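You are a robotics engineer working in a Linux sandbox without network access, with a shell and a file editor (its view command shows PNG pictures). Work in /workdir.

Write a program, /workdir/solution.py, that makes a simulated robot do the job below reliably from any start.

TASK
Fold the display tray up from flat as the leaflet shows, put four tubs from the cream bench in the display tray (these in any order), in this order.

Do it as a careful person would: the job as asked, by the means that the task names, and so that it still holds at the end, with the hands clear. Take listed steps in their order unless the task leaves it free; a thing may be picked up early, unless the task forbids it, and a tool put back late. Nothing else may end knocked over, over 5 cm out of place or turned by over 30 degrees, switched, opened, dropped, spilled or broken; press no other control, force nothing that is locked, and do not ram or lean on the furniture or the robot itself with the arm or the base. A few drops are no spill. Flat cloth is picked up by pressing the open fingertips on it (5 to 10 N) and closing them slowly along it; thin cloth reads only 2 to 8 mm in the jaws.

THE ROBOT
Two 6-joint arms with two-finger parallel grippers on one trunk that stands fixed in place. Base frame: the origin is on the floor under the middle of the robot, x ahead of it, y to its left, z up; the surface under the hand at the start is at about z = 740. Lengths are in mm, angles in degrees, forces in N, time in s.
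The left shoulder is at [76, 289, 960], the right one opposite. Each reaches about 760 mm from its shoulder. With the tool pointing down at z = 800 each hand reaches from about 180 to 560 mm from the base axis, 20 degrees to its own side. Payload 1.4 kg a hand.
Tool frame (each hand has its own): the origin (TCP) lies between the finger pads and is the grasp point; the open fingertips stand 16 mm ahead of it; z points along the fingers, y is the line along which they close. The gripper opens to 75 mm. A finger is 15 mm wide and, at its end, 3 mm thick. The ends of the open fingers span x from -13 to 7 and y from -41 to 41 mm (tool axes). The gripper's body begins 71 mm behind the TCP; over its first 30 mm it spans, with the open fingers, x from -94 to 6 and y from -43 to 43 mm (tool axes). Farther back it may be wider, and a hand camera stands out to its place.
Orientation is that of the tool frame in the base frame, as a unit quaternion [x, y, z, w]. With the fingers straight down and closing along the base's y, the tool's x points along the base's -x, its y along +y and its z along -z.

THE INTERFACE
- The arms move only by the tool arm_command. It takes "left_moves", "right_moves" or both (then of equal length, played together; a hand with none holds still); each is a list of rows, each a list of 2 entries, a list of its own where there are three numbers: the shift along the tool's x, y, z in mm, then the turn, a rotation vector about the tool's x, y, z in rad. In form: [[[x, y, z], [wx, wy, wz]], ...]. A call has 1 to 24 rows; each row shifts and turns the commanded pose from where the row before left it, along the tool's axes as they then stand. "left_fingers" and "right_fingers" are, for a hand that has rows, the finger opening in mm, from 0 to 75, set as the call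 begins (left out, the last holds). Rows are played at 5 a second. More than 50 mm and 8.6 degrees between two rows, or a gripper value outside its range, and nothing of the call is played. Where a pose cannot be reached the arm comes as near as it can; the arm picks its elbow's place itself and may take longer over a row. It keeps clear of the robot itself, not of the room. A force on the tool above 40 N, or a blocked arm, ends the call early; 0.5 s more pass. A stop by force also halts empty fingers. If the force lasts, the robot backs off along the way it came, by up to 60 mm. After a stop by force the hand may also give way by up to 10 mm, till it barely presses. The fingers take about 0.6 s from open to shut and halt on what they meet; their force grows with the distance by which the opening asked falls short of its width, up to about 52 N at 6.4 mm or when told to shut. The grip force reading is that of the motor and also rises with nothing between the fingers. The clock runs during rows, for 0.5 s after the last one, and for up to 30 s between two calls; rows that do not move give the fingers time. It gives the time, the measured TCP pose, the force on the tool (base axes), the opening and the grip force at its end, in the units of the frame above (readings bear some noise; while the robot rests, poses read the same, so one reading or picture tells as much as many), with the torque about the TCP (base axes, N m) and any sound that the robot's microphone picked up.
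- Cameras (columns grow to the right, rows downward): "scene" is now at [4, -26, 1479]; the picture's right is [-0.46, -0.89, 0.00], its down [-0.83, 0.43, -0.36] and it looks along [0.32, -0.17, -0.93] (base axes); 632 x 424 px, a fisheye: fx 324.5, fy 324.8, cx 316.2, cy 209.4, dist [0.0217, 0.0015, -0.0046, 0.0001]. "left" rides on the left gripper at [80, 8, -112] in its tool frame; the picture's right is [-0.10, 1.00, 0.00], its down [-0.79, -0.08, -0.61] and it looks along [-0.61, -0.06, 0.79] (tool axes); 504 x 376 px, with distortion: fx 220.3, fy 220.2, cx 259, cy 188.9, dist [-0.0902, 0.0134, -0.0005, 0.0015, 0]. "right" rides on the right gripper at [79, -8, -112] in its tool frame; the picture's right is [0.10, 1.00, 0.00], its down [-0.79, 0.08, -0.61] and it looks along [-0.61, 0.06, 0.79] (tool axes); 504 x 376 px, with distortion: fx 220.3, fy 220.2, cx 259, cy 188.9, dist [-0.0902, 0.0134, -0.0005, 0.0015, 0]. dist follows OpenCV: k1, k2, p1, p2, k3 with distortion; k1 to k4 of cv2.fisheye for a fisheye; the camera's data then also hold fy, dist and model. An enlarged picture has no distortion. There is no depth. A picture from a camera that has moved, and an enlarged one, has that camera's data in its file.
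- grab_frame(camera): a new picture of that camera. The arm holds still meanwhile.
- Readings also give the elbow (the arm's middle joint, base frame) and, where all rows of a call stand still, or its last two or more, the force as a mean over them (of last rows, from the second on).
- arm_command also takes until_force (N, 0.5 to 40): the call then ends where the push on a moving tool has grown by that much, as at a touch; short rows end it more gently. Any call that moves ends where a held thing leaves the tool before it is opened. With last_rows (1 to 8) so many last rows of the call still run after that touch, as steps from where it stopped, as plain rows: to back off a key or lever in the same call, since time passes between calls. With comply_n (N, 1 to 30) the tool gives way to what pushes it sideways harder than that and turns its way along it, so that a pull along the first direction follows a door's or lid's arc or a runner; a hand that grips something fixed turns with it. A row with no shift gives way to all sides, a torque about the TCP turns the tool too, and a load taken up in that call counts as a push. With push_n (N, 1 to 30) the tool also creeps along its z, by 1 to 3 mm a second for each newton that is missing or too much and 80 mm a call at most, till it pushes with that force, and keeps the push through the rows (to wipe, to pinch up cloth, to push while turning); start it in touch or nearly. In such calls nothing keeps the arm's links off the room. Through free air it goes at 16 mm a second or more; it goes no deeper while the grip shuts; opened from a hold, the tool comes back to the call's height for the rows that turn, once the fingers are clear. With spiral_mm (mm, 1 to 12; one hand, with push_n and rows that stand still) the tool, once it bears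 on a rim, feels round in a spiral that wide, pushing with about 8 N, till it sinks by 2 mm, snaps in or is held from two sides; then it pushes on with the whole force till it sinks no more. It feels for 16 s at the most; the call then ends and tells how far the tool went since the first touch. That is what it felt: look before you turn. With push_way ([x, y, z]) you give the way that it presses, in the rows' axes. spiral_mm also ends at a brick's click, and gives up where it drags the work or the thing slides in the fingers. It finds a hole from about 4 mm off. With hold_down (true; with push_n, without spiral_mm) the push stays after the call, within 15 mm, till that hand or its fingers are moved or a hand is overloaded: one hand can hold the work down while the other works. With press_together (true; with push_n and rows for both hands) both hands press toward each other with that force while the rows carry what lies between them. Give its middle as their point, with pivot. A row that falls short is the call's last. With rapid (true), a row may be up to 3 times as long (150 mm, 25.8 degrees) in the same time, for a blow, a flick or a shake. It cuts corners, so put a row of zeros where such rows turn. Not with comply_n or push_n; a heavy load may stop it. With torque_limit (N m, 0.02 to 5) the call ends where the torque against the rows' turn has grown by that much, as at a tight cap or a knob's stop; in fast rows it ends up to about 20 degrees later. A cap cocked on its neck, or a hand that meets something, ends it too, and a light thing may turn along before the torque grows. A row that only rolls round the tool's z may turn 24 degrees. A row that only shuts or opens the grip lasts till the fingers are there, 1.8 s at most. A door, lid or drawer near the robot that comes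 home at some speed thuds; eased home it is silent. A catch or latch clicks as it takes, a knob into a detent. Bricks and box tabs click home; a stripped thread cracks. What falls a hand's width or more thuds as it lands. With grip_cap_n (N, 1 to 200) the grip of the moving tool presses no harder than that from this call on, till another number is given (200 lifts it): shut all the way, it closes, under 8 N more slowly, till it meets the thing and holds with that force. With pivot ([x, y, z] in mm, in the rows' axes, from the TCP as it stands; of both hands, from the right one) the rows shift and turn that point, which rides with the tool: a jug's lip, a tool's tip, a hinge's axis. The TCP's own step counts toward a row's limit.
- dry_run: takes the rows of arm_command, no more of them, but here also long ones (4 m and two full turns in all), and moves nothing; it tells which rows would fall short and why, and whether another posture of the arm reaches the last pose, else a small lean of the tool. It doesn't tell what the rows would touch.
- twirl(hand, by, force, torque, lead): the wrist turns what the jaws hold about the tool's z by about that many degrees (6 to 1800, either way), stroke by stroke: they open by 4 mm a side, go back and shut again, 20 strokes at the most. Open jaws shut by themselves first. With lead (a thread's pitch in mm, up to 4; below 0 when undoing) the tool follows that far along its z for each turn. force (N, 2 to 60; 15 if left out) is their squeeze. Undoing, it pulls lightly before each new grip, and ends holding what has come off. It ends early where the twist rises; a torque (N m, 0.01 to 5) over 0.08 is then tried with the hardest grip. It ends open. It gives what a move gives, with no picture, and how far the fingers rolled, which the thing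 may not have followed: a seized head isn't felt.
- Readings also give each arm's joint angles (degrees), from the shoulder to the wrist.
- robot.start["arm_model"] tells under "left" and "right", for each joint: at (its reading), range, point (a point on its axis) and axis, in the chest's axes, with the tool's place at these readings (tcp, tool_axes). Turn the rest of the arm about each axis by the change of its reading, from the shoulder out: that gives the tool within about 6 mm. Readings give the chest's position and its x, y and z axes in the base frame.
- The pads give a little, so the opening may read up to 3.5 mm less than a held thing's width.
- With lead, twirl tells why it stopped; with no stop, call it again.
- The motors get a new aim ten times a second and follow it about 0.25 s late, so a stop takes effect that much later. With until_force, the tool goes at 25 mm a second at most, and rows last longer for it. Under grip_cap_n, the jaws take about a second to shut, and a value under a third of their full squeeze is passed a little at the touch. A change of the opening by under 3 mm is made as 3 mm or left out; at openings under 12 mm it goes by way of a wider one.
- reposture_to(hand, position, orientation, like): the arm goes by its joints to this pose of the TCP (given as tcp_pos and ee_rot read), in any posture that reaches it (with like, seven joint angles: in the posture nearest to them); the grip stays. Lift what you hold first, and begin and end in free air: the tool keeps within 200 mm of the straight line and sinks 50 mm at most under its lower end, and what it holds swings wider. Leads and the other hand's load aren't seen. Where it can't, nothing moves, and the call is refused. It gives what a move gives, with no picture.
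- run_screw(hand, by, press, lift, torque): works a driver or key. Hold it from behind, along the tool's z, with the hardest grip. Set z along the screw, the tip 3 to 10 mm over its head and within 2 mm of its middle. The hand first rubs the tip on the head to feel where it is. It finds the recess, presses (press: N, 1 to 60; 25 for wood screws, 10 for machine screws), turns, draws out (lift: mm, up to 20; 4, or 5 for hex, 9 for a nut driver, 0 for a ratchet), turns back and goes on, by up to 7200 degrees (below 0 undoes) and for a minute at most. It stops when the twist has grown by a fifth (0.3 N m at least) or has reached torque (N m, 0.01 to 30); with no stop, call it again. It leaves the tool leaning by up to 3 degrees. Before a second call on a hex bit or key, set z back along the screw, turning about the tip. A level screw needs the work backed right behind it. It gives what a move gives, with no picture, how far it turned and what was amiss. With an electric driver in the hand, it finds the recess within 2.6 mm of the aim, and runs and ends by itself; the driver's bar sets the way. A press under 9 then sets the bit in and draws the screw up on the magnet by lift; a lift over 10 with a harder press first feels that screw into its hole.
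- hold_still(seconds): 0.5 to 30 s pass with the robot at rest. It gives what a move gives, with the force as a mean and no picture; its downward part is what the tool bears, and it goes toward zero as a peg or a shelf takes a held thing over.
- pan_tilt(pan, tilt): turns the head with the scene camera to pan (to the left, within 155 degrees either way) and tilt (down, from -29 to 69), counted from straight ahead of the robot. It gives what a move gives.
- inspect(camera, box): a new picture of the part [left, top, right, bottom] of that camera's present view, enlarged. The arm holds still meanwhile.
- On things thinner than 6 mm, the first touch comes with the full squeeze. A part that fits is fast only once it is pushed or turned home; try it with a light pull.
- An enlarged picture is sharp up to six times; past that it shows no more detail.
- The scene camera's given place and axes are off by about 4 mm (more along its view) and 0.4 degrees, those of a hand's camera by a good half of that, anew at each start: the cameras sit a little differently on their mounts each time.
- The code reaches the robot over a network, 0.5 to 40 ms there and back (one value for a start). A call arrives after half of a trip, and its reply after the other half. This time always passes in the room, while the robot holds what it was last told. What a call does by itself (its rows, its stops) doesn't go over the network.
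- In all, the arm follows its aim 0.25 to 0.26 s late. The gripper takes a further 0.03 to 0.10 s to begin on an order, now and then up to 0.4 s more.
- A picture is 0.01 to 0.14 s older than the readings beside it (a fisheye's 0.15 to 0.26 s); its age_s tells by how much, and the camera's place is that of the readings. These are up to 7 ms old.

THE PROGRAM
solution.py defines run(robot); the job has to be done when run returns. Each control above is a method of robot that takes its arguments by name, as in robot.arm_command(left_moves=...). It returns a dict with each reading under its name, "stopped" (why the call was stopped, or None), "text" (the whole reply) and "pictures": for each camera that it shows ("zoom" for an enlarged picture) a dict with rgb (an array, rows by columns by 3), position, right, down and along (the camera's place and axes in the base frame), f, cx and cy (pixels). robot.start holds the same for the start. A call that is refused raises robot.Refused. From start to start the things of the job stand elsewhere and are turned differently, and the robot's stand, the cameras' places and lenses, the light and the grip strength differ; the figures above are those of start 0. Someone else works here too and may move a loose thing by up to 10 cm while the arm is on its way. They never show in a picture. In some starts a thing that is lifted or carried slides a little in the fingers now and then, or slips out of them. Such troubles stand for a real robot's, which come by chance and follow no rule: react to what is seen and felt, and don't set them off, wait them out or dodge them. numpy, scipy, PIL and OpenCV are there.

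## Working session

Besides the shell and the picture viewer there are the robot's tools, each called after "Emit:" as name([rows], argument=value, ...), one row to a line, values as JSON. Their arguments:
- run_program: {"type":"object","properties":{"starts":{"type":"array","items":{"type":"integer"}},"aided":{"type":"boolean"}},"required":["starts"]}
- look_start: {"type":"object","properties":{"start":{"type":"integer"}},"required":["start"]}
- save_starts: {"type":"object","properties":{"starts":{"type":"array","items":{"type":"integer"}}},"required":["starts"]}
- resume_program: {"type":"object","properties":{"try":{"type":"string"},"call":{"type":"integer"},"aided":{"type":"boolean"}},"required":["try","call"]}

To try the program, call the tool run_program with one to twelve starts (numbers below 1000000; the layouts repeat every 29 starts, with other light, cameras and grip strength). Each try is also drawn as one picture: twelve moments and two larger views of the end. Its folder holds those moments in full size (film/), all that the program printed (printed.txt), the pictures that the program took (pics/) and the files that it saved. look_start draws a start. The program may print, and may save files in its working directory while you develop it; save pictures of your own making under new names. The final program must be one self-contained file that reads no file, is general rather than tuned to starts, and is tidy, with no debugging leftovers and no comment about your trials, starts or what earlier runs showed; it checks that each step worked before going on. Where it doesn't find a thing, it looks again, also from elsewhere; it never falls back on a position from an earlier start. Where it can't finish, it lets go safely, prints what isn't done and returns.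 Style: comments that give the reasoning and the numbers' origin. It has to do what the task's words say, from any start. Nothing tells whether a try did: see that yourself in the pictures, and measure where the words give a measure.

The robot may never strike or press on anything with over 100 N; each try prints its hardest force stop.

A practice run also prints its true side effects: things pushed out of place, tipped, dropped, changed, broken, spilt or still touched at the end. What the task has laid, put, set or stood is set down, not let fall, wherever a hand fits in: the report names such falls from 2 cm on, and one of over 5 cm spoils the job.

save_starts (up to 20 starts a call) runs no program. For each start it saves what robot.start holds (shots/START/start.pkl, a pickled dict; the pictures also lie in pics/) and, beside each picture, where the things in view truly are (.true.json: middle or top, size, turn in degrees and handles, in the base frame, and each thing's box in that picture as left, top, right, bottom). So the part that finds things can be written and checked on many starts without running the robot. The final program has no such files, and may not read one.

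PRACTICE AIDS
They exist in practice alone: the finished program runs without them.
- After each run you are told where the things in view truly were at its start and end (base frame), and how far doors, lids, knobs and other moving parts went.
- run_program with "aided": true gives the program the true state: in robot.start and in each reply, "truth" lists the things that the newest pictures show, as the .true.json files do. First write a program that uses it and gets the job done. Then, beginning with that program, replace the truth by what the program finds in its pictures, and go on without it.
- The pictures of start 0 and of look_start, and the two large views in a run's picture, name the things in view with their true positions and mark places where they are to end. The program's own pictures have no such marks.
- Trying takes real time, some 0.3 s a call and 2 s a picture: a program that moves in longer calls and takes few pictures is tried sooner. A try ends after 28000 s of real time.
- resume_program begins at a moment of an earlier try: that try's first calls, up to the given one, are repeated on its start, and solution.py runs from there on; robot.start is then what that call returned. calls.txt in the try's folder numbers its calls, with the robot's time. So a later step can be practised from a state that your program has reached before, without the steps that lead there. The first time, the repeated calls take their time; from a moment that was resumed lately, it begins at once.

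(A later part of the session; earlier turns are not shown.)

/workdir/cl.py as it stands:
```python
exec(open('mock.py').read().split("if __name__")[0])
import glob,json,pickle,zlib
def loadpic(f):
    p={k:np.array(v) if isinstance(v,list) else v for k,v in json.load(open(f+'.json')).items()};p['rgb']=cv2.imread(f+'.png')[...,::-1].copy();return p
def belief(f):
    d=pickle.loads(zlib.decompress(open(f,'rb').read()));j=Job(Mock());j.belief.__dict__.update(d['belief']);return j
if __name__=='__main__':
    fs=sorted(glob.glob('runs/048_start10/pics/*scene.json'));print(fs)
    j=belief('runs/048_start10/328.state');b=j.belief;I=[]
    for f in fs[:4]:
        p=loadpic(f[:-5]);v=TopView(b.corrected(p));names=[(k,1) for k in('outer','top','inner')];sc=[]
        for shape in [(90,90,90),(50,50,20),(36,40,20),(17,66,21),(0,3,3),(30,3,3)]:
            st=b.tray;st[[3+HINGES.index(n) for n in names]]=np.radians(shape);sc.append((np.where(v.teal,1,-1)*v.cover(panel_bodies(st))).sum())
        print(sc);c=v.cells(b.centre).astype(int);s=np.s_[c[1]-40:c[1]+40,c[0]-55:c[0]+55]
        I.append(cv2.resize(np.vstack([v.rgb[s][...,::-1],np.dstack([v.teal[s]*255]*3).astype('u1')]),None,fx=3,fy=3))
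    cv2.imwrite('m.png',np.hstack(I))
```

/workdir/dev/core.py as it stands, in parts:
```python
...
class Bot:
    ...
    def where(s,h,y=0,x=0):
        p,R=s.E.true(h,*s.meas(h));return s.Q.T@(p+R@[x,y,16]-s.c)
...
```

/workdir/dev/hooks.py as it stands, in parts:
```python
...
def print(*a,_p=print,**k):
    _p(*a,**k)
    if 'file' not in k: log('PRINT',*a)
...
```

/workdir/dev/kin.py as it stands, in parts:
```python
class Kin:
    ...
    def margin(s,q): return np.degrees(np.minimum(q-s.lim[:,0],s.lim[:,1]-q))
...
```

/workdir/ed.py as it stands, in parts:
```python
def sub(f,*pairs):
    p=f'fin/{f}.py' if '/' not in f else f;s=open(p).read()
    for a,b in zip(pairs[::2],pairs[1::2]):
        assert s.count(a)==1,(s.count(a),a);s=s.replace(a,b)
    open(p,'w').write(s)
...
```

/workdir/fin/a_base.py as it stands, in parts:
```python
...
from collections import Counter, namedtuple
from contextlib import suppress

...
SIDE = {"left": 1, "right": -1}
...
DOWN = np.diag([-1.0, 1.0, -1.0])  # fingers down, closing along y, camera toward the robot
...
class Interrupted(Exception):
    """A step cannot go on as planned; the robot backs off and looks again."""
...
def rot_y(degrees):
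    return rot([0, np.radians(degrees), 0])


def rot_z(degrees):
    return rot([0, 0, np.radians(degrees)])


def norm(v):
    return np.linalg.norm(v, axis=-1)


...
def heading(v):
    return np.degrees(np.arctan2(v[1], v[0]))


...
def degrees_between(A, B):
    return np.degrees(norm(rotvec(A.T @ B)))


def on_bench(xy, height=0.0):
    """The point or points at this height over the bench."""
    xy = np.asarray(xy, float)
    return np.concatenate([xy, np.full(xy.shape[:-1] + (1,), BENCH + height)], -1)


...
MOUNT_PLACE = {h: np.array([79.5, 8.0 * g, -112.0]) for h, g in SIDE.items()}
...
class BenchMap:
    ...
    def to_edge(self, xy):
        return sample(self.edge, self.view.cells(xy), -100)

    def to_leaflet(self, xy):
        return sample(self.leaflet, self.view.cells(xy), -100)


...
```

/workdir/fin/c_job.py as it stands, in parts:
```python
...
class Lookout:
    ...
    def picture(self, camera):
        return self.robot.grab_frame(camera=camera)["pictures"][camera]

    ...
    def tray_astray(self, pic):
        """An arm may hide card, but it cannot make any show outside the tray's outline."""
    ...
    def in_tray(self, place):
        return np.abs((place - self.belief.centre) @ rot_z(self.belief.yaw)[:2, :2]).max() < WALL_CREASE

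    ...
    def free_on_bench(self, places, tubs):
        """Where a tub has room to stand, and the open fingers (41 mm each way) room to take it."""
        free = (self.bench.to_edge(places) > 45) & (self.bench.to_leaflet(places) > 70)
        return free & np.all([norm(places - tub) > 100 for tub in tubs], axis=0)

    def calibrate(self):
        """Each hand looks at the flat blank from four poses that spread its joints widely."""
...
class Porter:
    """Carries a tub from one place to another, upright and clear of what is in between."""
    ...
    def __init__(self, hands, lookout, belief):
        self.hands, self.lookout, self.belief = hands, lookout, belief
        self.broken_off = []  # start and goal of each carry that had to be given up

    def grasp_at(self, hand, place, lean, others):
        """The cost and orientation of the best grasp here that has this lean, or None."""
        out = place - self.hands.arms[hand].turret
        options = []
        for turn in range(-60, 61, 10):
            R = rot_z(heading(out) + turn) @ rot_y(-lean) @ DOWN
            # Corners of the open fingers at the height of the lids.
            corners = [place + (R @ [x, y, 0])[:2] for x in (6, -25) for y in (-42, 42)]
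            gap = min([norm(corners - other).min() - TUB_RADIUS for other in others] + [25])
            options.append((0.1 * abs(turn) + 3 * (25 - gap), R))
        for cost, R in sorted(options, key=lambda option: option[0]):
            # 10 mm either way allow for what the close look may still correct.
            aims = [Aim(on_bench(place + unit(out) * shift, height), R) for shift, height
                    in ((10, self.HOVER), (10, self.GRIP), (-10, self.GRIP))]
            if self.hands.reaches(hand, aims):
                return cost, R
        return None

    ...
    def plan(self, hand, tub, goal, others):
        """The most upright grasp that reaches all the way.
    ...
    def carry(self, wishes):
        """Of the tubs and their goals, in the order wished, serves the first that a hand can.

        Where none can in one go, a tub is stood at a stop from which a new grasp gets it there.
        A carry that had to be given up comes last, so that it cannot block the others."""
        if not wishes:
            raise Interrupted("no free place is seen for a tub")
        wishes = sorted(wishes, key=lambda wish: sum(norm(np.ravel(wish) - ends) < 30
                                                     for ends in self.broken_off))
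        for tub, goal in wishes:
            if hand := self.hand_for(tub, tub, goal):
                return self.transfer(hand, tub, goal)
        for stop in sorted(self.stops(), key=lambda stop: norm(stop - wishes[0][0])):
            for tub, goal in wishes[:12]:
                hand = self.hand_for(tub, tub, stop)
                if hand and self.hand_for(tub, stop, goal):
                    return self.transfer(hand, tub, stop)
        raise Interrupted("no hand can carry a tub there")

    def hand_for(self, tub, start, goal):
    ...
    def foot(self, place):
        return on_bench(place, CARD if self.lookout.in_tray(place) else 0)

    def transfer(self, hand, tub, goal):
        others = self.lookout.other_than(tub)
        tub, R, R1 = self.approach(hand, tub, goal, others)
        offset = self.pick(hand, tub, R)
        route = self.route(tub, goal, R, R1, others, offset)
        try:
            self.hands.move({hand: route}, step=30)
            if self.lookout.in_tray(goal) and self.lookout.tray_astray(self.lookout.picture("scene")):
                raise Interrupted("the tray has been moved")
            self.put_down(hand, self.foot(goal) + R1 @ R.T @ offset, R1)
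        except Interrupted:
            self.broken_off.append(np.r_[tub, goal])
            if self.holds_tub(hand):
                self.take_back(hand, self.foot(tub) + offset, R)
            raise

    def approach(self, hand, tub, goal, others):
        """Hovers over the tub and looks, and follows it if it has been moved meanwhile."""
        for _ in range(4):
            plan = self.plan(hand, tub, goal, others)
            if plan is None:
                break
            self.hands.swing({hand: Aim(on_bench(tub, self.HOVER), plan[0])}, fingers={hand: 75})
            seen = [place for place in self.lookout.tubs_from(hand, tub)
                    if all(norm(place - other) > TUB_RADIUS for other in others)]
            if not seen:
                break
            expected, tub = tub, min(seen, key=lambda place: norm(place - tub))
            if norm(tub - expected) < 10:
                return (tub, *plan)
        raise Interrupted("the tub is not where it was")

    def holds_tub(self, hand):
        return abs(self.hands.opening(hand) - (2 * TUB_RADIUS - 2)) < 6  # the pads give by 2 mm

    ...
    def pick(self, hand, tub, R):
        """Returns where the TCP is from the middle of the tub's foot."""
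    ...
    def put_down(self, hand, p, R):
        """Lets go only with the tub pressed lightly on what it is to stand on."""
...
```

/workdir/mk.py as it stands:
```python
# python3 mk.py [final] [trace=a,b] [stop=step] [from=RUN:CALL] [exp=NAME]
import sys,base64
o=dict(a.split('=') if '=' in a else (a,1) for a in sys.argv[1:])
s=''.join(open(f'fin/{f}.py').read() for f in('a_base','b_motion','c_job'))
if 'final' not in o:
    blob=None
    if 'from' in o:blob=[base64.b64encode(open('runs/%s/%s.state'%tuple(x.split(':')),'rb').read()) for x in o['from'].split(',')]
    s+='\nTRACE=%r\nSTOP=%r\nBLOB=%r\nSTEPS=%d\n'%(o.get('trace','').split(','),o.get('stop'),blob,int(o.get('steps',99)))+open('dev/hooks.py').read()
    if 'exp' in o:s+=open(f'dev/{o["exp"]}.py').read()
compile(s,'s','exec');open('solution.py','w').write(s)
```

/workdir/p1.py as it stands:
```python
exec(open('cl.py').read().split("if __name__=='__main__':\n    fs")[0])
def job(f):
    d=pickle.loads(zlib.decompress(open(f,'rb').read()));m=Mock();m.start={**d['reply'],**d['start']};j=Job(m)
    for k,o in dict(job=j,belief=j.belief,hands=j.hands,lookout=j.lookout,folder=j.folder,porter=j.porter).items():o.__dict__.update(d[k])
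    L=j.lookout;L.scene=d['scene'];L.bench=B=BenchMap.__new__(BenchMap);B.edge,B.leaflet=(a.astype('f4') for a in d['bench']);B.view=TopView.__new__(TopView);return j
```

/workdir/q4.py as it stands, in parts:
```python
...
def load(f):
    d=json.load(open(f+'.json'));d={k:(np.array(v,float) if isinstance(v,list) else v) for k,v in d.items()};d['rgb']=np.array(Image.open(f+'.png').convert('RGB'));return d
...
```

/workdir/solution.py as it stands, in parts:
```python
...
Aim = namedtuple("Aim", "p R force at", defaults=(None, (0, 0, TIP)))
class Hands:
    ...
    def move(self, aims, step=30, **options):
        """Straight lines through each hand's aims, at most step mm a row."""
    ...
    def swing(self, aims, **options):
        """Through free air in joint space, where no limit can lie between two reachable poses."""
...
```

```bash
cd /workdir; cat > q5.py <<'E'
exec(open('p1.py').read())
import re
D=pickle.load(open('runs/092_start40008/body2.pkl','rb'))
j=job('runs/091_start40008/343.state');A=j.hands.arms
print(A['left'].wrist,A['left'].points.round())
S=[]
for hand,lean,turn,poses,t in D:
    m=re.search(r'row ([\d, ]+)\(',t);bad=[int(v)-1 for v in re.findall(r'\d+',m.group(1))] if m else []
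    if m and 'body' not in t:print(t);continue
    bad=[b for b in bad if b>0]
    first=min(bad) if bad else len(poses)
    for i in range(1,min(first+1,len(poses))):S.append((hand,*poses[i],i==first,lean,turn))
pickle.dump(S,open('bodyS.pkl','wb'))
rows=[]
for hand,p,R,bad,lean,turn in S:
    if bad:
        g=np.array([1,SIDE[hand],1]);rows.append((*( (p+R@MOUNT_PLACE[hand])*g),*((p+R@A[hand].wrist)*g),*(p*g),lean,turn*SIDE[hand]))
rows=np.array(rows);rows=rows[np.argsort(rows[:,1])]
for r in rows[::2]:print('cam %4d %4d %4d  wrist %4d %4d %4d tcp %4d %4d %4d lean %d turn %d'%tuple(r))
E
python3 q5.py
```

```text
[ -44.     0.  -166.3] [[  60.  300.  919.]
 [  80.  296.  960.]
 [ 162.  281. 1210.]
 [ 409.  234. 1194.]
 [ 449.  227. 1120.]
 [ 410.  234. 1084.]]
left hand would fall short: row 1, 2, 3, 4, 5, 6, 7 (row 1: joint 4 at its end (1 is at the shoulder); short by 21.0 mm and 1.0 degrees; no clear posture reaches the last pose from here)
left hand would fall short: row 1, 2, 13, 14, 15, 16, 17, 18 (row 1: the arm can't take that pose from this posture; short by 28.0 mm and 4.0 degrees; no clear posture reaches the last pose from here)
right hand would fall short: row 1, 2, 14, 15, 16, 17, 18, 19, 20, 21, 22 (row 1: the arm can't take that pose from this posture; short by 23.0 mm and 1.0 degrees; no clear posture reaches the last pose from here)
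left hand would fall short: row 1, 9, 10, 11, 12, 13, 14, 15 (row 1: joint 4 at its end (1 is at the shoulder); short by 19.0 mm and 0.0 degrees; no clear posture reaches the last pose from here)
left hand would fall short: row 1, 13, 14, 15, 16, 17, 18, 19, 20, 21, 22, 23 (row 1: joint 4 at its end (1 is at the shoulder); short by 27.0 mm and 5.0 degrees; no clear posture reaches the last pose from here)
left hand would fall short: row 1, 11, 12, 13, 14, 15, 16, 17 (row 1: joint 4 at its end (1 is at the shoulder); short by 23.0 mm and 2.0 degrees; no clear posture reaches the last pose from here)
left hand would fall short: row 1, 2, 6, 7, 8, 9, 10 (row 1: joint 4 at its end (1 is at the shoulder); short by 38.0 mm and 2.0 degrees; no clear posture reaches the last pose from here)
right hand would fall short: row 1, 9, 10, 11, 12, 13, 14, 15, 16, 17, 18 (row 1: the arm is stretched; short by 18.0 mm and 2.0 degrees; no clear posture reaches the last pose from here)
left hand would fall short: row 1, 19, 20, 21, 22, 23 (row 1: joint 4 at its end (1 is at the shoulder); short by 48.0 mm and 1.0 degrees; no clear posture reaches the last pose from here; it does with the tool turned by [-14.0, 6.0, 0.0] degrees about the base axes)
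right hand would fall short: row 1, 2, 10, 11, 12, 13, 14, 15, 16, 17, 18, 19, 20 (row 1: the arm can't take that pose from this posture; short by 22.0 mm and 2.0 degrees; no clear posture reaches the last pose from here)
right hand would fall short: row 1, 15, 16, 17, 18, 19, 20, 21, 22, 23 (row 1: joint 4 at its end (1 is at the shoulder); short by 7.0 mm and 0.0 degrees; no clear posture reaches the last pose from here)
left hand would fall short: row 1, 2, 9, 10, 11, 12, 13 (row 1: joint 4 at its end (1 is at the shoulder); short by 59.0 mm and 6.0 degrees; no clear posture reaches the last pose from here; it does with the tool turned by [-3.0, 15.0, 0.0] degrees about the base axes)
left hand would fall short: row 1, 11, 12, 13, 14, 15, 16, 17 (row 1: joint 4 at its end (1 is at the shoulder); short by 23.0 mm and 1.0 degrees; no clear posture reaches the last pose from here)
left hand would fall short: row 1, 2, 5, 6, 7, 8, 9, 10 (row 1: joint 4 at its end (1 is at the shoulder); short by 37.0 mm and 2.0 degrees; no clear posture reaches the last pose from here)
left hand would fall short: row 1, 4, 5, 6, 7, 8, 9, 10, 11, 12 (row 1: joint 4 at its end (1 is at the shoulder); short by 19.0 mm and 3.0 degrees; no clear posture reaches the last pose from here)
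right hand would fall short: row 1, 2, 3, 4, 5, 6, 7, 8, 9, 10 (row 1: joint 4 at its end (1 is at the shoulder); short by 28.0 mm and 5.0 degrees; no clear posture reaches the last pose from here)
left hand would fall short: row 1, 2, 19, 20, 21, 22, 23 (row 1: joint 4 at its end (1 is at the shoulder); short by 53.0 mm and 8.0 degrees; another posture of the arm reaches the last pose)
left hand would fall short: row 1, 2, 17, 18, 19, 20, 21, 22, 23 (row 1: joint 4 at its end (1 is at the shoulder); short by 25.0 mm and 1.0 degrees; no clear posture reaches the last pose from here)
right hand would fall short: row 1, 2, 17, 22, 23 (row 1: joint 4 at its end (1 is at the shoulder); short by 53.0 mm and 9.0 degrees; no clear posture reaches the last pose from here; it does with the tool turned by [-13.0, -7.0, 0.0] degrees about the base axes)
left hand would fall short: row 1, 2, 3, 4, 5, 6 (row 1: the arm can't take that pose from this posture; short by 30.0 mm and 3.0 degrees; no clear posture reaches the last pose from here)
right hand would fall short: row 1, 2 (row 1: joint 4 at its end (1 is at the shoulder); short by 59.0 mm and 4.0 degrees; another posture of the arm reaches the last pose)
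left hand would fall short: row 1, 17, 18, 19, 20, 21, 22, 23 (row 1: the arm can't take that pose from this posture; short by 3.0 mm and 0.0 degrees; no clear posture reaches the last pose from here)
right hand would fall short: row 1, 12, 13, 14, 15, 16, 17, 18, 19, 20, 21, 22 (row 1: the arm can't take that pose from this posture; short by 19.0 mm and 2.0 degrees; no clear posture reaches the last pose from here)
right hand would fall short: row 1, 2, 3, 4, 5, 6, 7, 8 (row 1: joint 4 at its end (1 is at the shoulder); short by 21.0 mm and 3.0 degrees; no clear posture reaches the last pose from here)
left hand would fall short: row 1, 14, 15, 16, 17, 18, 19, 20 (row 1: the arm can't take that pose from this posture; short by 13.0 mm and 2.0 degrees; no clear posture reaches the last pose from here)
right hand would fall short: row 1, 2, 4, 5, 6, 7, 8, 9, 10, 11, 12 (row 1: the arm can't take that pose from this posture; short by 18.0 mm and 3.0 degrees; no clear posture reaches the last pose from here)
left hand would fall short: row 1, 4, 5, 6, 7, 8, 9, 10, 11, 12, 13, 14, 15, 16, 17, 18, 19, 20, 21, 22, 23 (row 1: the arm can't take that pose from this posture; short by 12.0 mm and 1.0 degrees; no clear posture reaches the last pose from here)
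right hand would fall short: row 1, 2, 3, 4 (row 1: joint 4 at its end (1 is at the shoulder); short by 70.0 mm and 13.0 degrees; no clear posture reaches the last pose from here)
right hand would fall short: row 1, 2, 3, 4, 5, 6, 7, 8, 9 (row 1: joint 4 at its end (1 is at the shoulder); short by 39.0 mm and 5.0 degrees; no clear posture reaches the last pose from here)
left hand would fall short: row 1, 14, 15, 16, 17, 18, 19, 20 (row 1: joint 4 at its end (1 is at the shoulder); short by 20.0 mm and 0.0 degrees; no clear posture reaches the last pose from here)
right hand would fall short: row 1, 12, 13, 14, 15, 16, 17, 18, 19, 20 (row 1: joint 4 at its end (1 is at the shoulder); short by 23.0 mm and 2.0 degrees; no clear posture reaches the last pose from here)
cam  108  -91  887  wrist  171 -139  995 tcp  210 -163  830 lean 30 turn 40
cam  252  -79  864  wrist  228 -134  985 tcp  210 -205  830 lean 40 turn -31
cam  237  -75  836  wrist  216 -132  957 tcp  200 -203  802 lean 40 turn -28
cam   97  -62  898  wrist  204  -98  973 tcp  190  -94  802 lean 10 turn 56
cam  139  -51  932  wrist  156 -129 1041 tcp  170 -172  875 lean 30 turn 4
cam  260  -45  932  wrist  200  -98 1041 tcp  170 -131  875 lean 30 turn -56
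cam  222  -40  859  wrist  205 -118  968 tcp  200 -163  802 lean 30 turn -23
cam  184  -30  859  wrist  223 -100  967 tcp  250 -136  802 lean 30 turn 11
cam  102  -15  887  wrist  156  -74  996 tcp  190 -104  830 lean 30 turn 30
cam  173    2  932  wrist  187  -76 1040 tcp  200 -120  875 lean 30 turn -2
cam  212    5  914  wrist  197 -117  968 tcp  200  -73  802 lean 0 turn -23
cam  110    7  932  wrist  145  -64 1041 tcp  170 -102  875 lean 30 turn 16
cam  106   11  880  wrist  186  -44  973 tcp  200  -52  802 lean 20 turn 37
cam  222   23  859  wrist  224  -56  967 tcp  230 -101  802 lean 30 turn -15
cam  105   32  914  wrist  222   -9  968 tcp  180    2  802 lean 0 turn 52
cam  106   38  932  wrist  157  -23 1040 tcp  190  -54  875 lean 30 turn 25
cam  102   42  887  wrist  156  -16  996 tcp  190  -46  830 lean 30 turn 27
cam  166   47  880  wrist  194  -46  973 tcp  200  -61  802 lean 20 turn 0
cam  249   52  908  wrist  197  -29 1001 tcp  190  -43  830 lean 20 turn -48
cam  187   58  859  wrist  244    2  968 tcp  280  -26  802 lean 30 turn 17
cam  230   59  859  wrist  208  -16  968 tcp  200  -61  802 lean 30 turn -31
cam  192   60  836  wrist  251   73  957 tcp  320   99  802 lean 40 turn 58
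cam  265   62  836  wrist  227   14  957 tcp  190  -47  802 lean 40 turn -51
cam  182   69  864  wrist  233   37  985 tcp  300    6  830 lean 40 turn 25
cam  208   71  971  wrist  153  -27 1046 tcp  160  -14  875 lean 10 turn -42
cam  145   81  914  wrist  217  -18  968 tcp  190   15  802 lean 0 turn 14
cam  180   87  908  wrist  179  -10 1001 tcp  180  -26  830 lean 20 turn -16
cam   93   90  942  wrist  213   59  996 tcp  170   67  830 lean 0 turn 54
cam  278   96  898  wrist  223   -1  973 tcp  230   11  802 lean 10 turn -55
cam  206   98  880  wrist  225    2  973 tcp  230  -12  802 lean 20 turn -12
cam  261  107  898  wrist  226    0  973 tcp  230   14  802 lean 10 turn -44
cam  148  110  898  wrist  197    8  973 tcp  190   21  802 lean 10 turn 4
cam   83  113  887  wrist  157   81  995 tcp  200   67  830 lean 30 turn 41
cam  144  122  914  wrist  233   36  968 tcp  200   64  802 lean 0 turn 18
cam  238  128  953  wrist  195   40 1046 tcp  190   25  875 lean 20 turn -46
cam  129  137  908  wrist  180   54 1001 tcp  190   41  830 lean 20 turn 9
cam  102  146  914  wrist  223  120  968 tcp  180  126  802 lean 0 turn 46
cam  119  154  914  wrist  215   76  968 tcp  180  101  802 lean 0 turn 23
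cam  181  157  864  wrist  238  137  985 tcp  310  123  830 lean 40 turn 23
cam  152  166  880  wrist  209   87  973 tcp  220   75  802 lean 20 turn 5
cam  192  175  914  wrist  193   51  968 tcp  190   95  802 lean 0 turn -28
cam  182  185  864  wrist  233  153  985 tcp  300  123  830 lean 40 turn 12
cam  145  188  953  wrist  165   92 1046 tcp  170   77  875 lean 20 turn -9
cam  166  191  914  wrist  207   75  968 tcp  190  115  802 lean 0 turn -12
cam  241  196  836  wrist  227  137  957 tcp  220   64  802 lean 40 turn -40
cam  188  205  859  wrist  265  182  967 tcp  310  174  802 lean 30 turn 15
cam  189  220  914  wrist  240  107  968 tcp  220  146  802 lean 0 turn -17
cam  201  242  908  wrist  207  145 1001 tcp  210  129  830 lean 20 turn -32
cam  193  298  914  wrist  238  183  968 tcp  220  223  802 lean 0 turn -38
cam  212  355  914  wrist  219  479  968 tcp  220  435  802 lean 0 turn 50
cam  116  373  914  wrist  180  479  968 tcp  160  440  802 lean 0 turn 8
cam   88  402  914  wrist  197  461  968 tcp  160  437  802 lean 0 turn -22
cam   84  435  942  wrist  200  479  996 tcp  160  460  830 lean 0 turn -33
```

```bash
cd /workdir; cat > q5.py <<'E'
exec(open('p1.py').read())
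import re
from scipy.optimize import minimize
D=pickle.load(open('runs/092_start40008/body2.pkl','rb'))
S=[]
for hand,lean,turn,poses,t in D:
    m=re.search(r'row ([\d, ]+)\(',t);bad=[int(v)-1 for v in re.findall(r'\d+',m.group(1))] if m else []
    if m and 'body' not in t and 1 in bad:continue
    bad=[b for b in bad if b>0]
    first=min(bad) if bad else len(poses)
    for i in range(max(1,first-6),min(first+1,len(poses))):S.append((hand,*poses[i],i==first))
bad=np.array([s[3] for s in S]);P=np.array([s[1] for s in S]);Rs=np.array([s[2] for s in S]);g=np.array([SIDE[s[0]] for s in S])
def gap(v):
    X,Z,Y=v[:3];out=[]
    for k in range(3):
        x,z,r=v[3+3*k:6+3*k];c=P+Rs@[x,0,z]
        d=np.c_[c[:,0]-X,np.abs(c[:,1])-Y,c[:,2]-Z];out.append(norm(np.maximum(d,0))+np.minimum(d.max(1),0)-r)
    return np.min(out,0)
def loss(v):
    d=gap(v);return np.sum(np.logaddexp(0,np.where(bad,d,-d)/3))+((v-v0)**2).sum()/2000
v0=np.array([140,860,380, 0,-20,40, -44,-90,65, 80,-112,40.])
v=minimize(loss,v0,method='Powell').x;d=gap(v);print(v.round(),len(S),bad.sum())
print('bad',np.percentile(d[bad],[0,10,50,90,97,100]).round(),'ok',np.percentile(d[~bad],[0,1,3,10]).round())
for i in np.argsort(-np.where(bad,d,-99))[:8]:print(P[i]*[1,g[i],1],d[i].round(),(Rs[i][:,2]).round(2))
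E
python3 q5.py
```

```text
[ 208.  918.  455.  -12.  -39.  -11.  -38. -143.   27.   46. -148.   -7.] 1522 120
bad [-18.  -9.   0.   9.  13.  22.] ok [-8. -2.  2.  6.]
[160.  460.9 830. ] 22.0 [ 0.  0. -1.]
[ 220.  -183.6  830. ] 17.0 [ 0.3  0.4 -0.9]
[ 210.  -205.6  830. ] 17.0 [-0.2  0.6 -0.8]
[220.  146.3 802. ] 13.0 [ 0.  0. -1.]
[210.   -9.1 830. ] 13.0 [-0.   0.3 -0.9]
[210.  129.7 830. ] 12.0 [ 0.1  0.3 -0.9]
[210.  215.8 802. ] 12.0 [ 0.  0. -1.]
[210.  125.3 802. ] 12.0 [ 0.  0. -1.]
```

```bash
cd /workdir; cat >> q5.py <<'E'
print()
def gap2(pts,X,Z):
    out=[]
    for x,y,z in pts:
        c=P+np.einsum('nij,nj->ni',Rs,np.c_[x+0*g,y*g,z+0*g]);d=np.c_[c[:,0]-X,c[:,2]-Z];out.append(norm(np.maximum(d,0))+np.minimum(d.max(1),0))
    return np.min(out,0)
from itertools import product
for pts in ([(0,0,0),(-44,0,-85),(80,8,-112)],[(0,0,-20),(-44,0,-85),(70,8,-112)],[(0,0,-40),(-50,0,-85),(60,8,-120)],[(-20,0,-40),(70,8,-120)],[(-10,0,-20),(-60,0,-80),(60,8,-120)],[(0,0,-40),(-44,0,-120),(60,8,-130)]):
    best=[]
    for X,Z in product(range(120,200,5),range(820,930,5)):
        d=gap2(pts,X,Z);r=np.percentile(d[bad],97);best.append(((d[~bad]<r).sum(),X,Z,r.round(),(d[bad].max()-r).round()))
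    print(pts,sorted(best)[:3])
E
python3 q5.py | tail -6
```

```text
[(0, 0, 0), (-44, 0, -85), (80, 8, -112)] [(np.int64(314), 190, 835, np.float64(40.0), np.float64(1.0)), (np.int64(317), 195, 840, np.float64(35.0), np.float64(0.0)), (np.int64(416), 190, 830, np.float64(45.0), np.float64(1.0))]
[(0, 0, -20), (-44, 0, -85), (70, 8, -112)] [(np.int64(445), 190, 860, np.float64(34.0), np.float64(7.0)), (np.int64(456), 195, 865, np.float64(29.0), np.float64(7.0)), (np.int64(458), 185, 855, np.float64(40.0), np.float64(7.0))]
[(0, 0, -40), (-50, 0, -85), (60, 8, -120)] [(np.int64(512), 175, 865, np.float64(50.0), np.float64(5.0)), (np.int64(514), 185, 875, np.float64(39.0), np.float64(3.0)), (np.int64(525), 180, 870, np.float64(45.0), np.float64(4.0))]
[(-20, 0, -40), (70, 8, -120)] [(np.int64(637), 190, 880, np.float64(40.0), np.float64(1.0)), (np.int64(641), 190, 885, np.float64(36.0), np.float64(2.0)), (np.int64(643), 185, 875, np.float64(45.0), np.float64(2.0))]
[(-10, 0, -20), (-60, 0, -80), (60, 8, -120)] [(np.int64(435), 185, 860, np.float64(40.0), np.float64(3.0)), (np.int64(444), 190, 865, np.float64(34.0), np.float64(4.0)), (np.int64(452), 175, 845, np.float64(55.0), np.float64(3.0))]
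[(0, 0, -40), (-44, 0, -120), (60, 8, -130)] [(np.int64(472), 185, 875, np.float64(40.0), np.float64(8.0)), (np.int64(488), 180, 865, np.float64(50.0), np.float64(3.0)), (np.int64(488), 190, 880, np.float64(35.0), np.float64(8.0))]
```

```bash
cd /workdir; cp -r fin fin_091; cat > e1.py <<'E'
from ed import *
sub('fin/a_base.py','from contextlib import suppress','from contextlib import contextmanager, suppress')
sub('fin/c_job.py',
'''        self.broken_off = []  # start and goal of each carry that had to be given up

    def grasp_at(self, hand, place, lean, others):
        """The cost and orientation of the best grasp here that has this lean, or None."""
        out = place - self.hands.arms[hand].turret
        options = []
        for turn in range(-60, 61, 10):
            R = rot_z(heading(out) + turn) @ rot_y(-lean) @ DOWN
''','''        self.failed = []  # hand, place and orientation of each grasp or release that went wrong

    @contextmanager
    def attempt(self, hand, place, R):
        """Stays on record unless it succeeds, so that the next one is made in another way."""
        self.failed.append((hand, place, R))
        yield
        self.failed.pop()

    def failures_at(self, place):
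        return [(hand, R) for hand, where, R in self.failed if norm(where - place) < 30]

    @staticmethod
    def nearness_to_stand(hand, p, R):
        """The robot keeps the TCP and the hand's camera up to 40 mm off its stand, which it takes
        to reach 190 mm ahead and 835 mm up. This is how far either comes into that margin."""
        points = np.array([p, p + R @ MOUNT_PLACE[hand]])
        return max(40 - norm(np.maximum(points[:, ::2] - (190, 835), 0)).min(), 0)

    def grasp_at(self, hand, place, lean, others):
        """The cost and orientation of the best grasp here that has this lean, or None."""
        out = place - self.hands.arms[hand].turret
        failed = [R for by, R in self.failures_at(place) if by == hand]
        options = []
        for turn in range(-60, 61, 10):
            R = rot_z(heading(out) + turn) @ rot_y(-lean) @ DOWN
            if any(degrees_between(R, other) < 25 for other in failed):
                continue
''',
'''            options.append((0.1 * abs(turn) + 3 * (25 - gap), R))
''','''            cramped = 25 - gap + self.nearness_to_stand(hand, on_bench(place, self.GRIP), R)
            options.append((0.1 * abs(turn) + 3 * cramped, R))
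''',
'''        A carry that had to be given up comes last, so that it cannot block the others."""
''','''        A carry that has gone wrong comes last, and is repeated as it was only for want of another."""
''',
'''        wishes = sorted(wishes, key=lambda wish: sum(norm(np.ravel(wish) - ends) < 30
                                                     for ends in self.broken_off))
''','''        wishes = sorted(wishes, key=lambda wish: sum(len(self.failures_at(place)) for place in wish))
''',
'''        raise Interrupted("no hand can carry a tub there")
''','''        if not self.failed:
            raise Interrupted("no hand can carry a tub there")
        self.failed.clear()
        return self.carry(wishes)
''',
'''        offset = self.pick(hand, tub, R)
        route = self.route(tub, goal, R, R1, others, offset)
        try:
            self.hands.move({hand: route}, step=30)
            if self.lookout.in_tray(goal) and self.lookout.tray_astray(self.lookout.picture("scene")):
                raise Interrupted("the tray has been moved")
            self.put_down(hand, self.foot(goal) + R1 @ R.T @ offset, R1)
        except Interrupted:
            self.broken_off.append(np.r_[tub, goal])
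            if self.holds_tub(hand):
''','''        with self.attempt(hand, tub, R):
            offset = self.pick(hand, tub, R)
        try:
            with self.attempt(hand, tub, R), self.attempt(hand, goal, R1):
                self.hands.move({hand: self.route(tub, goal, R, R1, others, offset)}, step=30)
            if self.lookout.in_tray(goal) and self.lookout.tray_astray(self.lookout.picture("scene")):
                raise Interrupted("the tray has been moved")
            with self.attempt(hand, goal, R1):
                self.put_down(hand, self.foot(goal) + R1 @ R.T @ offset, R1)
        except Interrupted:
            if self.holds_tub(hand):
''',
'''            self.hands.swing({hand: Aim(on_bench(tub, self.HOVER), plan[0])}, fingers={hand: 75})
''','''            with self.attempt(hand, tub, plan[0]):
                self.hands.swing({hand: Aim(on_bench(tub, self.HOVER), plan[0])}, fingers={hand: 75})
''',
'''        """Where a tub has room to stand, and the open fingers (41 mm each way) room to take it."""
        free = (self.bench.to_edge(places) > 45) & (self.bench.to_leaflet(places) > 70)
''','''        """Where a tub has room to stand, and the open fingers (41 mm each way) room to take it.

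        Nearer than 245 mm ahead, the robot's own stand is in the hands' way."""
        free = (self.bench.to_edge(places) > 45) & (self.bench.to_leaflet(places) > 70) & (places[:, 0] > 245)
''')
E
python3 e1.py; python3 mk.py final; awk 'length>110' solution.py; cat > q5b.py <<'E'
exec(open('q5.py').read().split("def gap(v)")[0])
n=np.array([Porter.nearness_to_stand(*s[:3]) for s in S]);print('bad with 0:',(n[bad]==0).sum(),bad.sum(),'ok>0',(n[~bad]>0).sum(),(~bad).sum())
for s,v in zip(S,n):
    if s[3] and v==0:print(s[1]*[1,SIDE[s[0]],1],(s[1]+s[2]@MOUNT_PLACE[s[0]]).round())
E
python3 q5b.py; sed -i 's/j.porter).items():o.__dict__.update(d\[k\])/j.porter).items():o.__dict__.update(d[k])/' p1.py; python3 t4.py 6 | cut -c1-400
```

```text
bad with 0: 20 120 ok>0 314 1402
[ 200.  -120.3  875. ] [174.  -2. 932.]
[ 230.  -101.5  802. ] [222. -23. 859.]
[ 170.  -131.8  875. ] [260. -45. 932.]
[ 230.  -109.8  802. ] [274. -43. 914.]
[170.  -69.5 875. ] [ 97. -38. 987.]
[170.   53.7 875. ] [216. 157. 953.]
[ 170.  -172.7  875. ] [140. -51. 932.]
[230.   14.5 802. ] [ 261. -107.  898.]
[ 200.  -168.6  875. ] [191.  44. 932.]
[ 190.  -126.5  875. ] [268.  29. 932.]
[190.   25.8 875. ] [ 238. -128.  953.]
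[ 170.  -102.3  875. ] [110.   8. 932.]
[190.  -57.5 875. ] [113. -41. 932.]
[190.  -54.7 875. ] [106. -38. 932.]
[ 230.  -196.6  802. ] [193.  90. 880.]
[170.  -32.3 875. ] [207.  87. 932.]
[230.   11.6 802. ] [279. -97. 898.]
[170.  78. 875.] [145. 189. 953.]
[160.  -14.4 875. ] [208.  71. 971.]
[230.  -12.2 802. ] [207. -99. 880.]
2 36
('runs/077_start30003/38.state', 0, True, 4, 4, [('l', [299.0, 45.0], [250.0, 230.0]), ('l', [360.0, 322.0], [360.0, 390.0]), ('r', [622.0, -154.0], [640.0, -210.0]), ('r', [522.0, -193.0], [630.0, -330.0]), ('r', [640.0, -210.0], [508.0, -6.0]), ('r', [250.0, 230.0], [506.0, 66.0]), ('l', [360.0, 390.0], [434.0, 64.0]), ('r', [630.0, -330.0], [436.0, -8.0])], None, 1.4800057411193848)
216 216 [  8 107  66  22  13] [  0   0   0   0 216] [1.  1.8 4.1]
```

```bash
cd /workdir && ls && python3 mk.py from=091_start40008:343 && wc -l solution.py
```

```text
astray.py
bodyS.pkl
cal.py
cal2.py
cal24.pkl
cal27.pkl
calfit.pkl
cl.py
cl2.py
col.py
col2.py
col3.py
dev
drift.py
dryD.pkl
e1.py
ed.py
ends.sh
fin
fin_062
fin_069
fin_077
fin_082
fin_088
fin_091
gain.py
gain2.py
gain3.py
geo.py
h1.py
l1.py
last.sh
lock.py
m.png
m2.png
mk.py
mk.sh
mock.py
p1.py
pics
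q1.py
q2.py
q3.py
q4.py
q5.py
q5b.py
r1.py
r2.py
r3.py
runs
shots
sites.py
sm.py
solution.py
start0
summ.py
t.png
t.py
t1.py
t2.py
t3.py
t4.py
tips.py
v.png
2130 solution.py
```

Emit:
resume_program(try="091_start40008", call=343)

```text
start 40008: the program ran to its end; ended at 622 s after 50 calls; force stops 0; side effects: none; picture: runs/093_start40008/film.png
truly, at the start (base frame, mm): display tray middle [516.0, 101.0, 741.0], turned 123.0 degrees; tub middle [523.0, -199.0, 780.0], turned -52.0 degrees; display tray inside top [512.0, 99.0, 743.0], turned 123.0 degrees; tub middle [625.0, -159.0, 780.0], turned -12.0 degrees; tub middle [301.0, 40.0, 780.0], turned -56.0 degrees; tub middle [361.0, 317.0, 780.0], turned -43.0 degrees; display tray right inner wall middle [424.0, 241.0, 741.0], turned to 0.0 degrees (shut 90.0, open 0.0); display tray right wall top middle [439.0, 218.0, 741.0], turned to 0.0 degrees (shut 90.0, open 0.0); display tray right back ear middle [362.0, 146.0, 741.0], turned to 0.0 degrees (shut 90.0, open 0.0); display tray right outer wall middle [454.0, 195.0, 741.0], turned to 0.0 degrees (shut 90.0, open 0.0); display tray right front ear middle [537.0, 260.0, 741.0], turned to 0.0 degrees (shut 90.0, open 0.0); display tray back wall middle [427.0, 43.0, 741.0], turned to 0.0 degrees (shut 90.0, open 0.0); display tray front wall middle [604.0, 159.0, 741.0], turned to 0.0 degrees (shut 90.0, open 0.0); display tray left outer wall middle [577.0, 7.0, 741.0], turned to 0.0 degrees (shut 90.0, open 0.0); display tray left back ear middle [495.0, -58.0, 741.0], turned to 0.0 degrees (shut 90.0, open 0.0); display tray left wall top middle [592.0, -16.0, 741.0], turned to 0.0 degrees (shut 90.0, open 0.0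)
truly, at the end (base frame, mm): display tray middle [478.0, 16.0, 741.0], turned -90.0 degrees; tub middle [506.0, 43.0, 783.0], turned -83.0 degrees; display tray inside top [482.0, 16.0, 743.0], turned -90.0 degrees; tub middle [437.0, 52.0, 783.0], turned -60.0 degrees; tub middle [506.0, -24.0, 783.0], turned 5.0 degrees; tub middle [435.0, -22.0, 783.0], turned -58.0 degrees; display tray left front ear middle [432.0, 100.0, 765.0], turned to 89.7 degrees (shut 90.0, open 0.0); display tray left wall top middle [477.0, 101.0, 790.0], turned to 89.8 degrees (shut 90.0, open 0.0)
truly, parts that move: display tray right inner wall turns from 90 (shut) to 0 (open) degrees: 0 at the start, 0 to 85.5 on the way, 85.5 at the end; display tray right wall top turns from 90 (shut) to 0 (open) degrees: 0 at the start, 0 to 93.6 on the way, 93.6 at the end; display tray right back ear turns from 90 (shut) to 0 (open) degrees: 0 at the start, 0 to 0 on the way, 0 at the end; display tray right outer wall turns from 90 (shut) to 0 (open) degrees: 0 at the start, 0 to 89.4 on the way, 89.4 at the end; display tray right front ear turns from 90 (shut) to 0 (open) degrees: 0 at the start, 0 to 89.7 on the way, 89.7 at the end; display tray back wall turns from 90 (shut) to 0 (open) degrees: 0 at the start, 0 to 89.4 on the way, 89.4 at the end; display tray front wall turns from 90 (shut) to 0 (open) degrees: 0 at the start, 0 to 89.4 on the way, 89.4 at the end; display tray left outer wall turns from 90 (shut) to 0 (open) degrees: 0 at the start, 0 to 89.4 on the way, 89.4 at the end
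Done: the tray is folded and locked, and the four tubs stand in it.
```

View /workdir/runs/093_start40008/film.png

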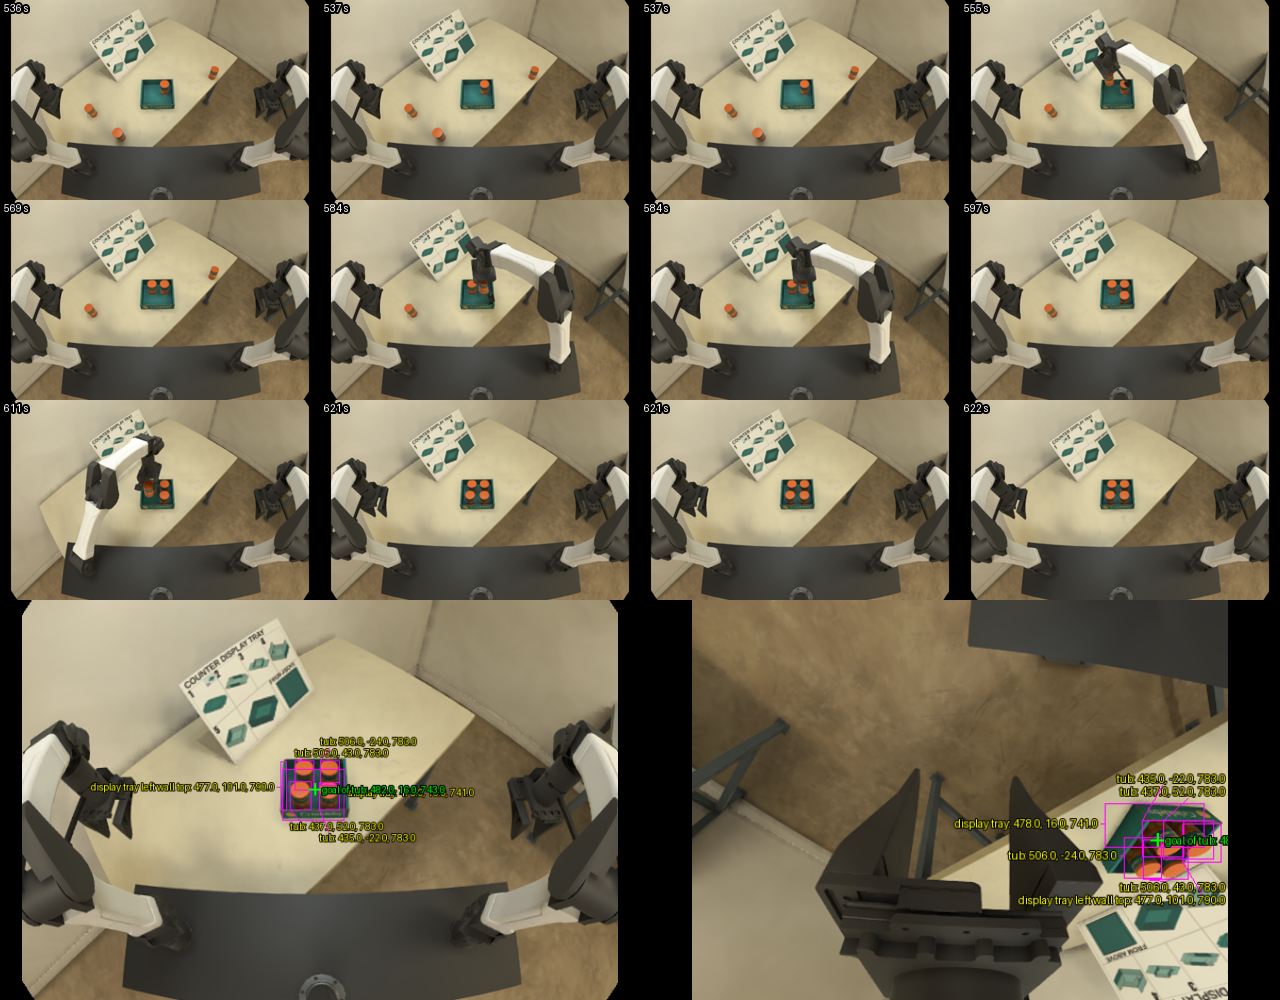

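```bash
cd /workdir; ls runs/093_start40008 runs/093_start40008/film; cat sm.py
```

```text
runs/093_start40008:
347.state
365.state
379.state
393.state
calls.txt
film
film.png
log.txt
mont0.png
pics
printed.txt
solution.py

runs/093_start40008/film:
00_536s.png
01_537s.png
02_537s.png
03_555s.png
04_569s.png
05_584s.png
06_584s.png
07_597s.png
08_611s.png
09_621s.png
10_621s.png
11_622s.png
# compact summary of the logs of run NNN
import sys,glob,re
for d in sorted(glob.glob(f'runs/{sys.argv[1]}*')):
    L=open(d+'/log.txt').read().split('\n');o=[];last=''
    for l in L:
        if l.startswith('STEP'):
            w=l.split();n=w[6];o.append(f'{w[1]}:'+{'stand_aside':'aside','stand_in_tray':'IN','fold_side':'side','fold_end':'end'}.get(n,n)+(w[7][0] if n.startswith('fold') else ''))
        elif l.startswith('!!'):o.append('['+l[3:75]+']')
        elif l.startswith('PRINT'):o.append('<'+l[6:130].replace(' was interrupted','')+'>')
        elif ' False q' in l:o.append('x'+l.split()[1][0])
        elif l.startswith('   angle'):
            m=re.search(r'\) (\S+) \|',l);o.append(m.group(1))
        elif 'no tips' in l:o.append('notips')
        elif l.startswith('END'):o.append(l)
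        if 'heard' in l:o.append('h(%s:%s)'%(l.split()[2],l.split('heard: ')[1].replace('click','c').replace(', ','')))
        if 'press_home' in l:pass
        if l.startswith('   see'):last=l.split('| T')[1]
    print(d[5:],' '.join(o),'|',last)
```

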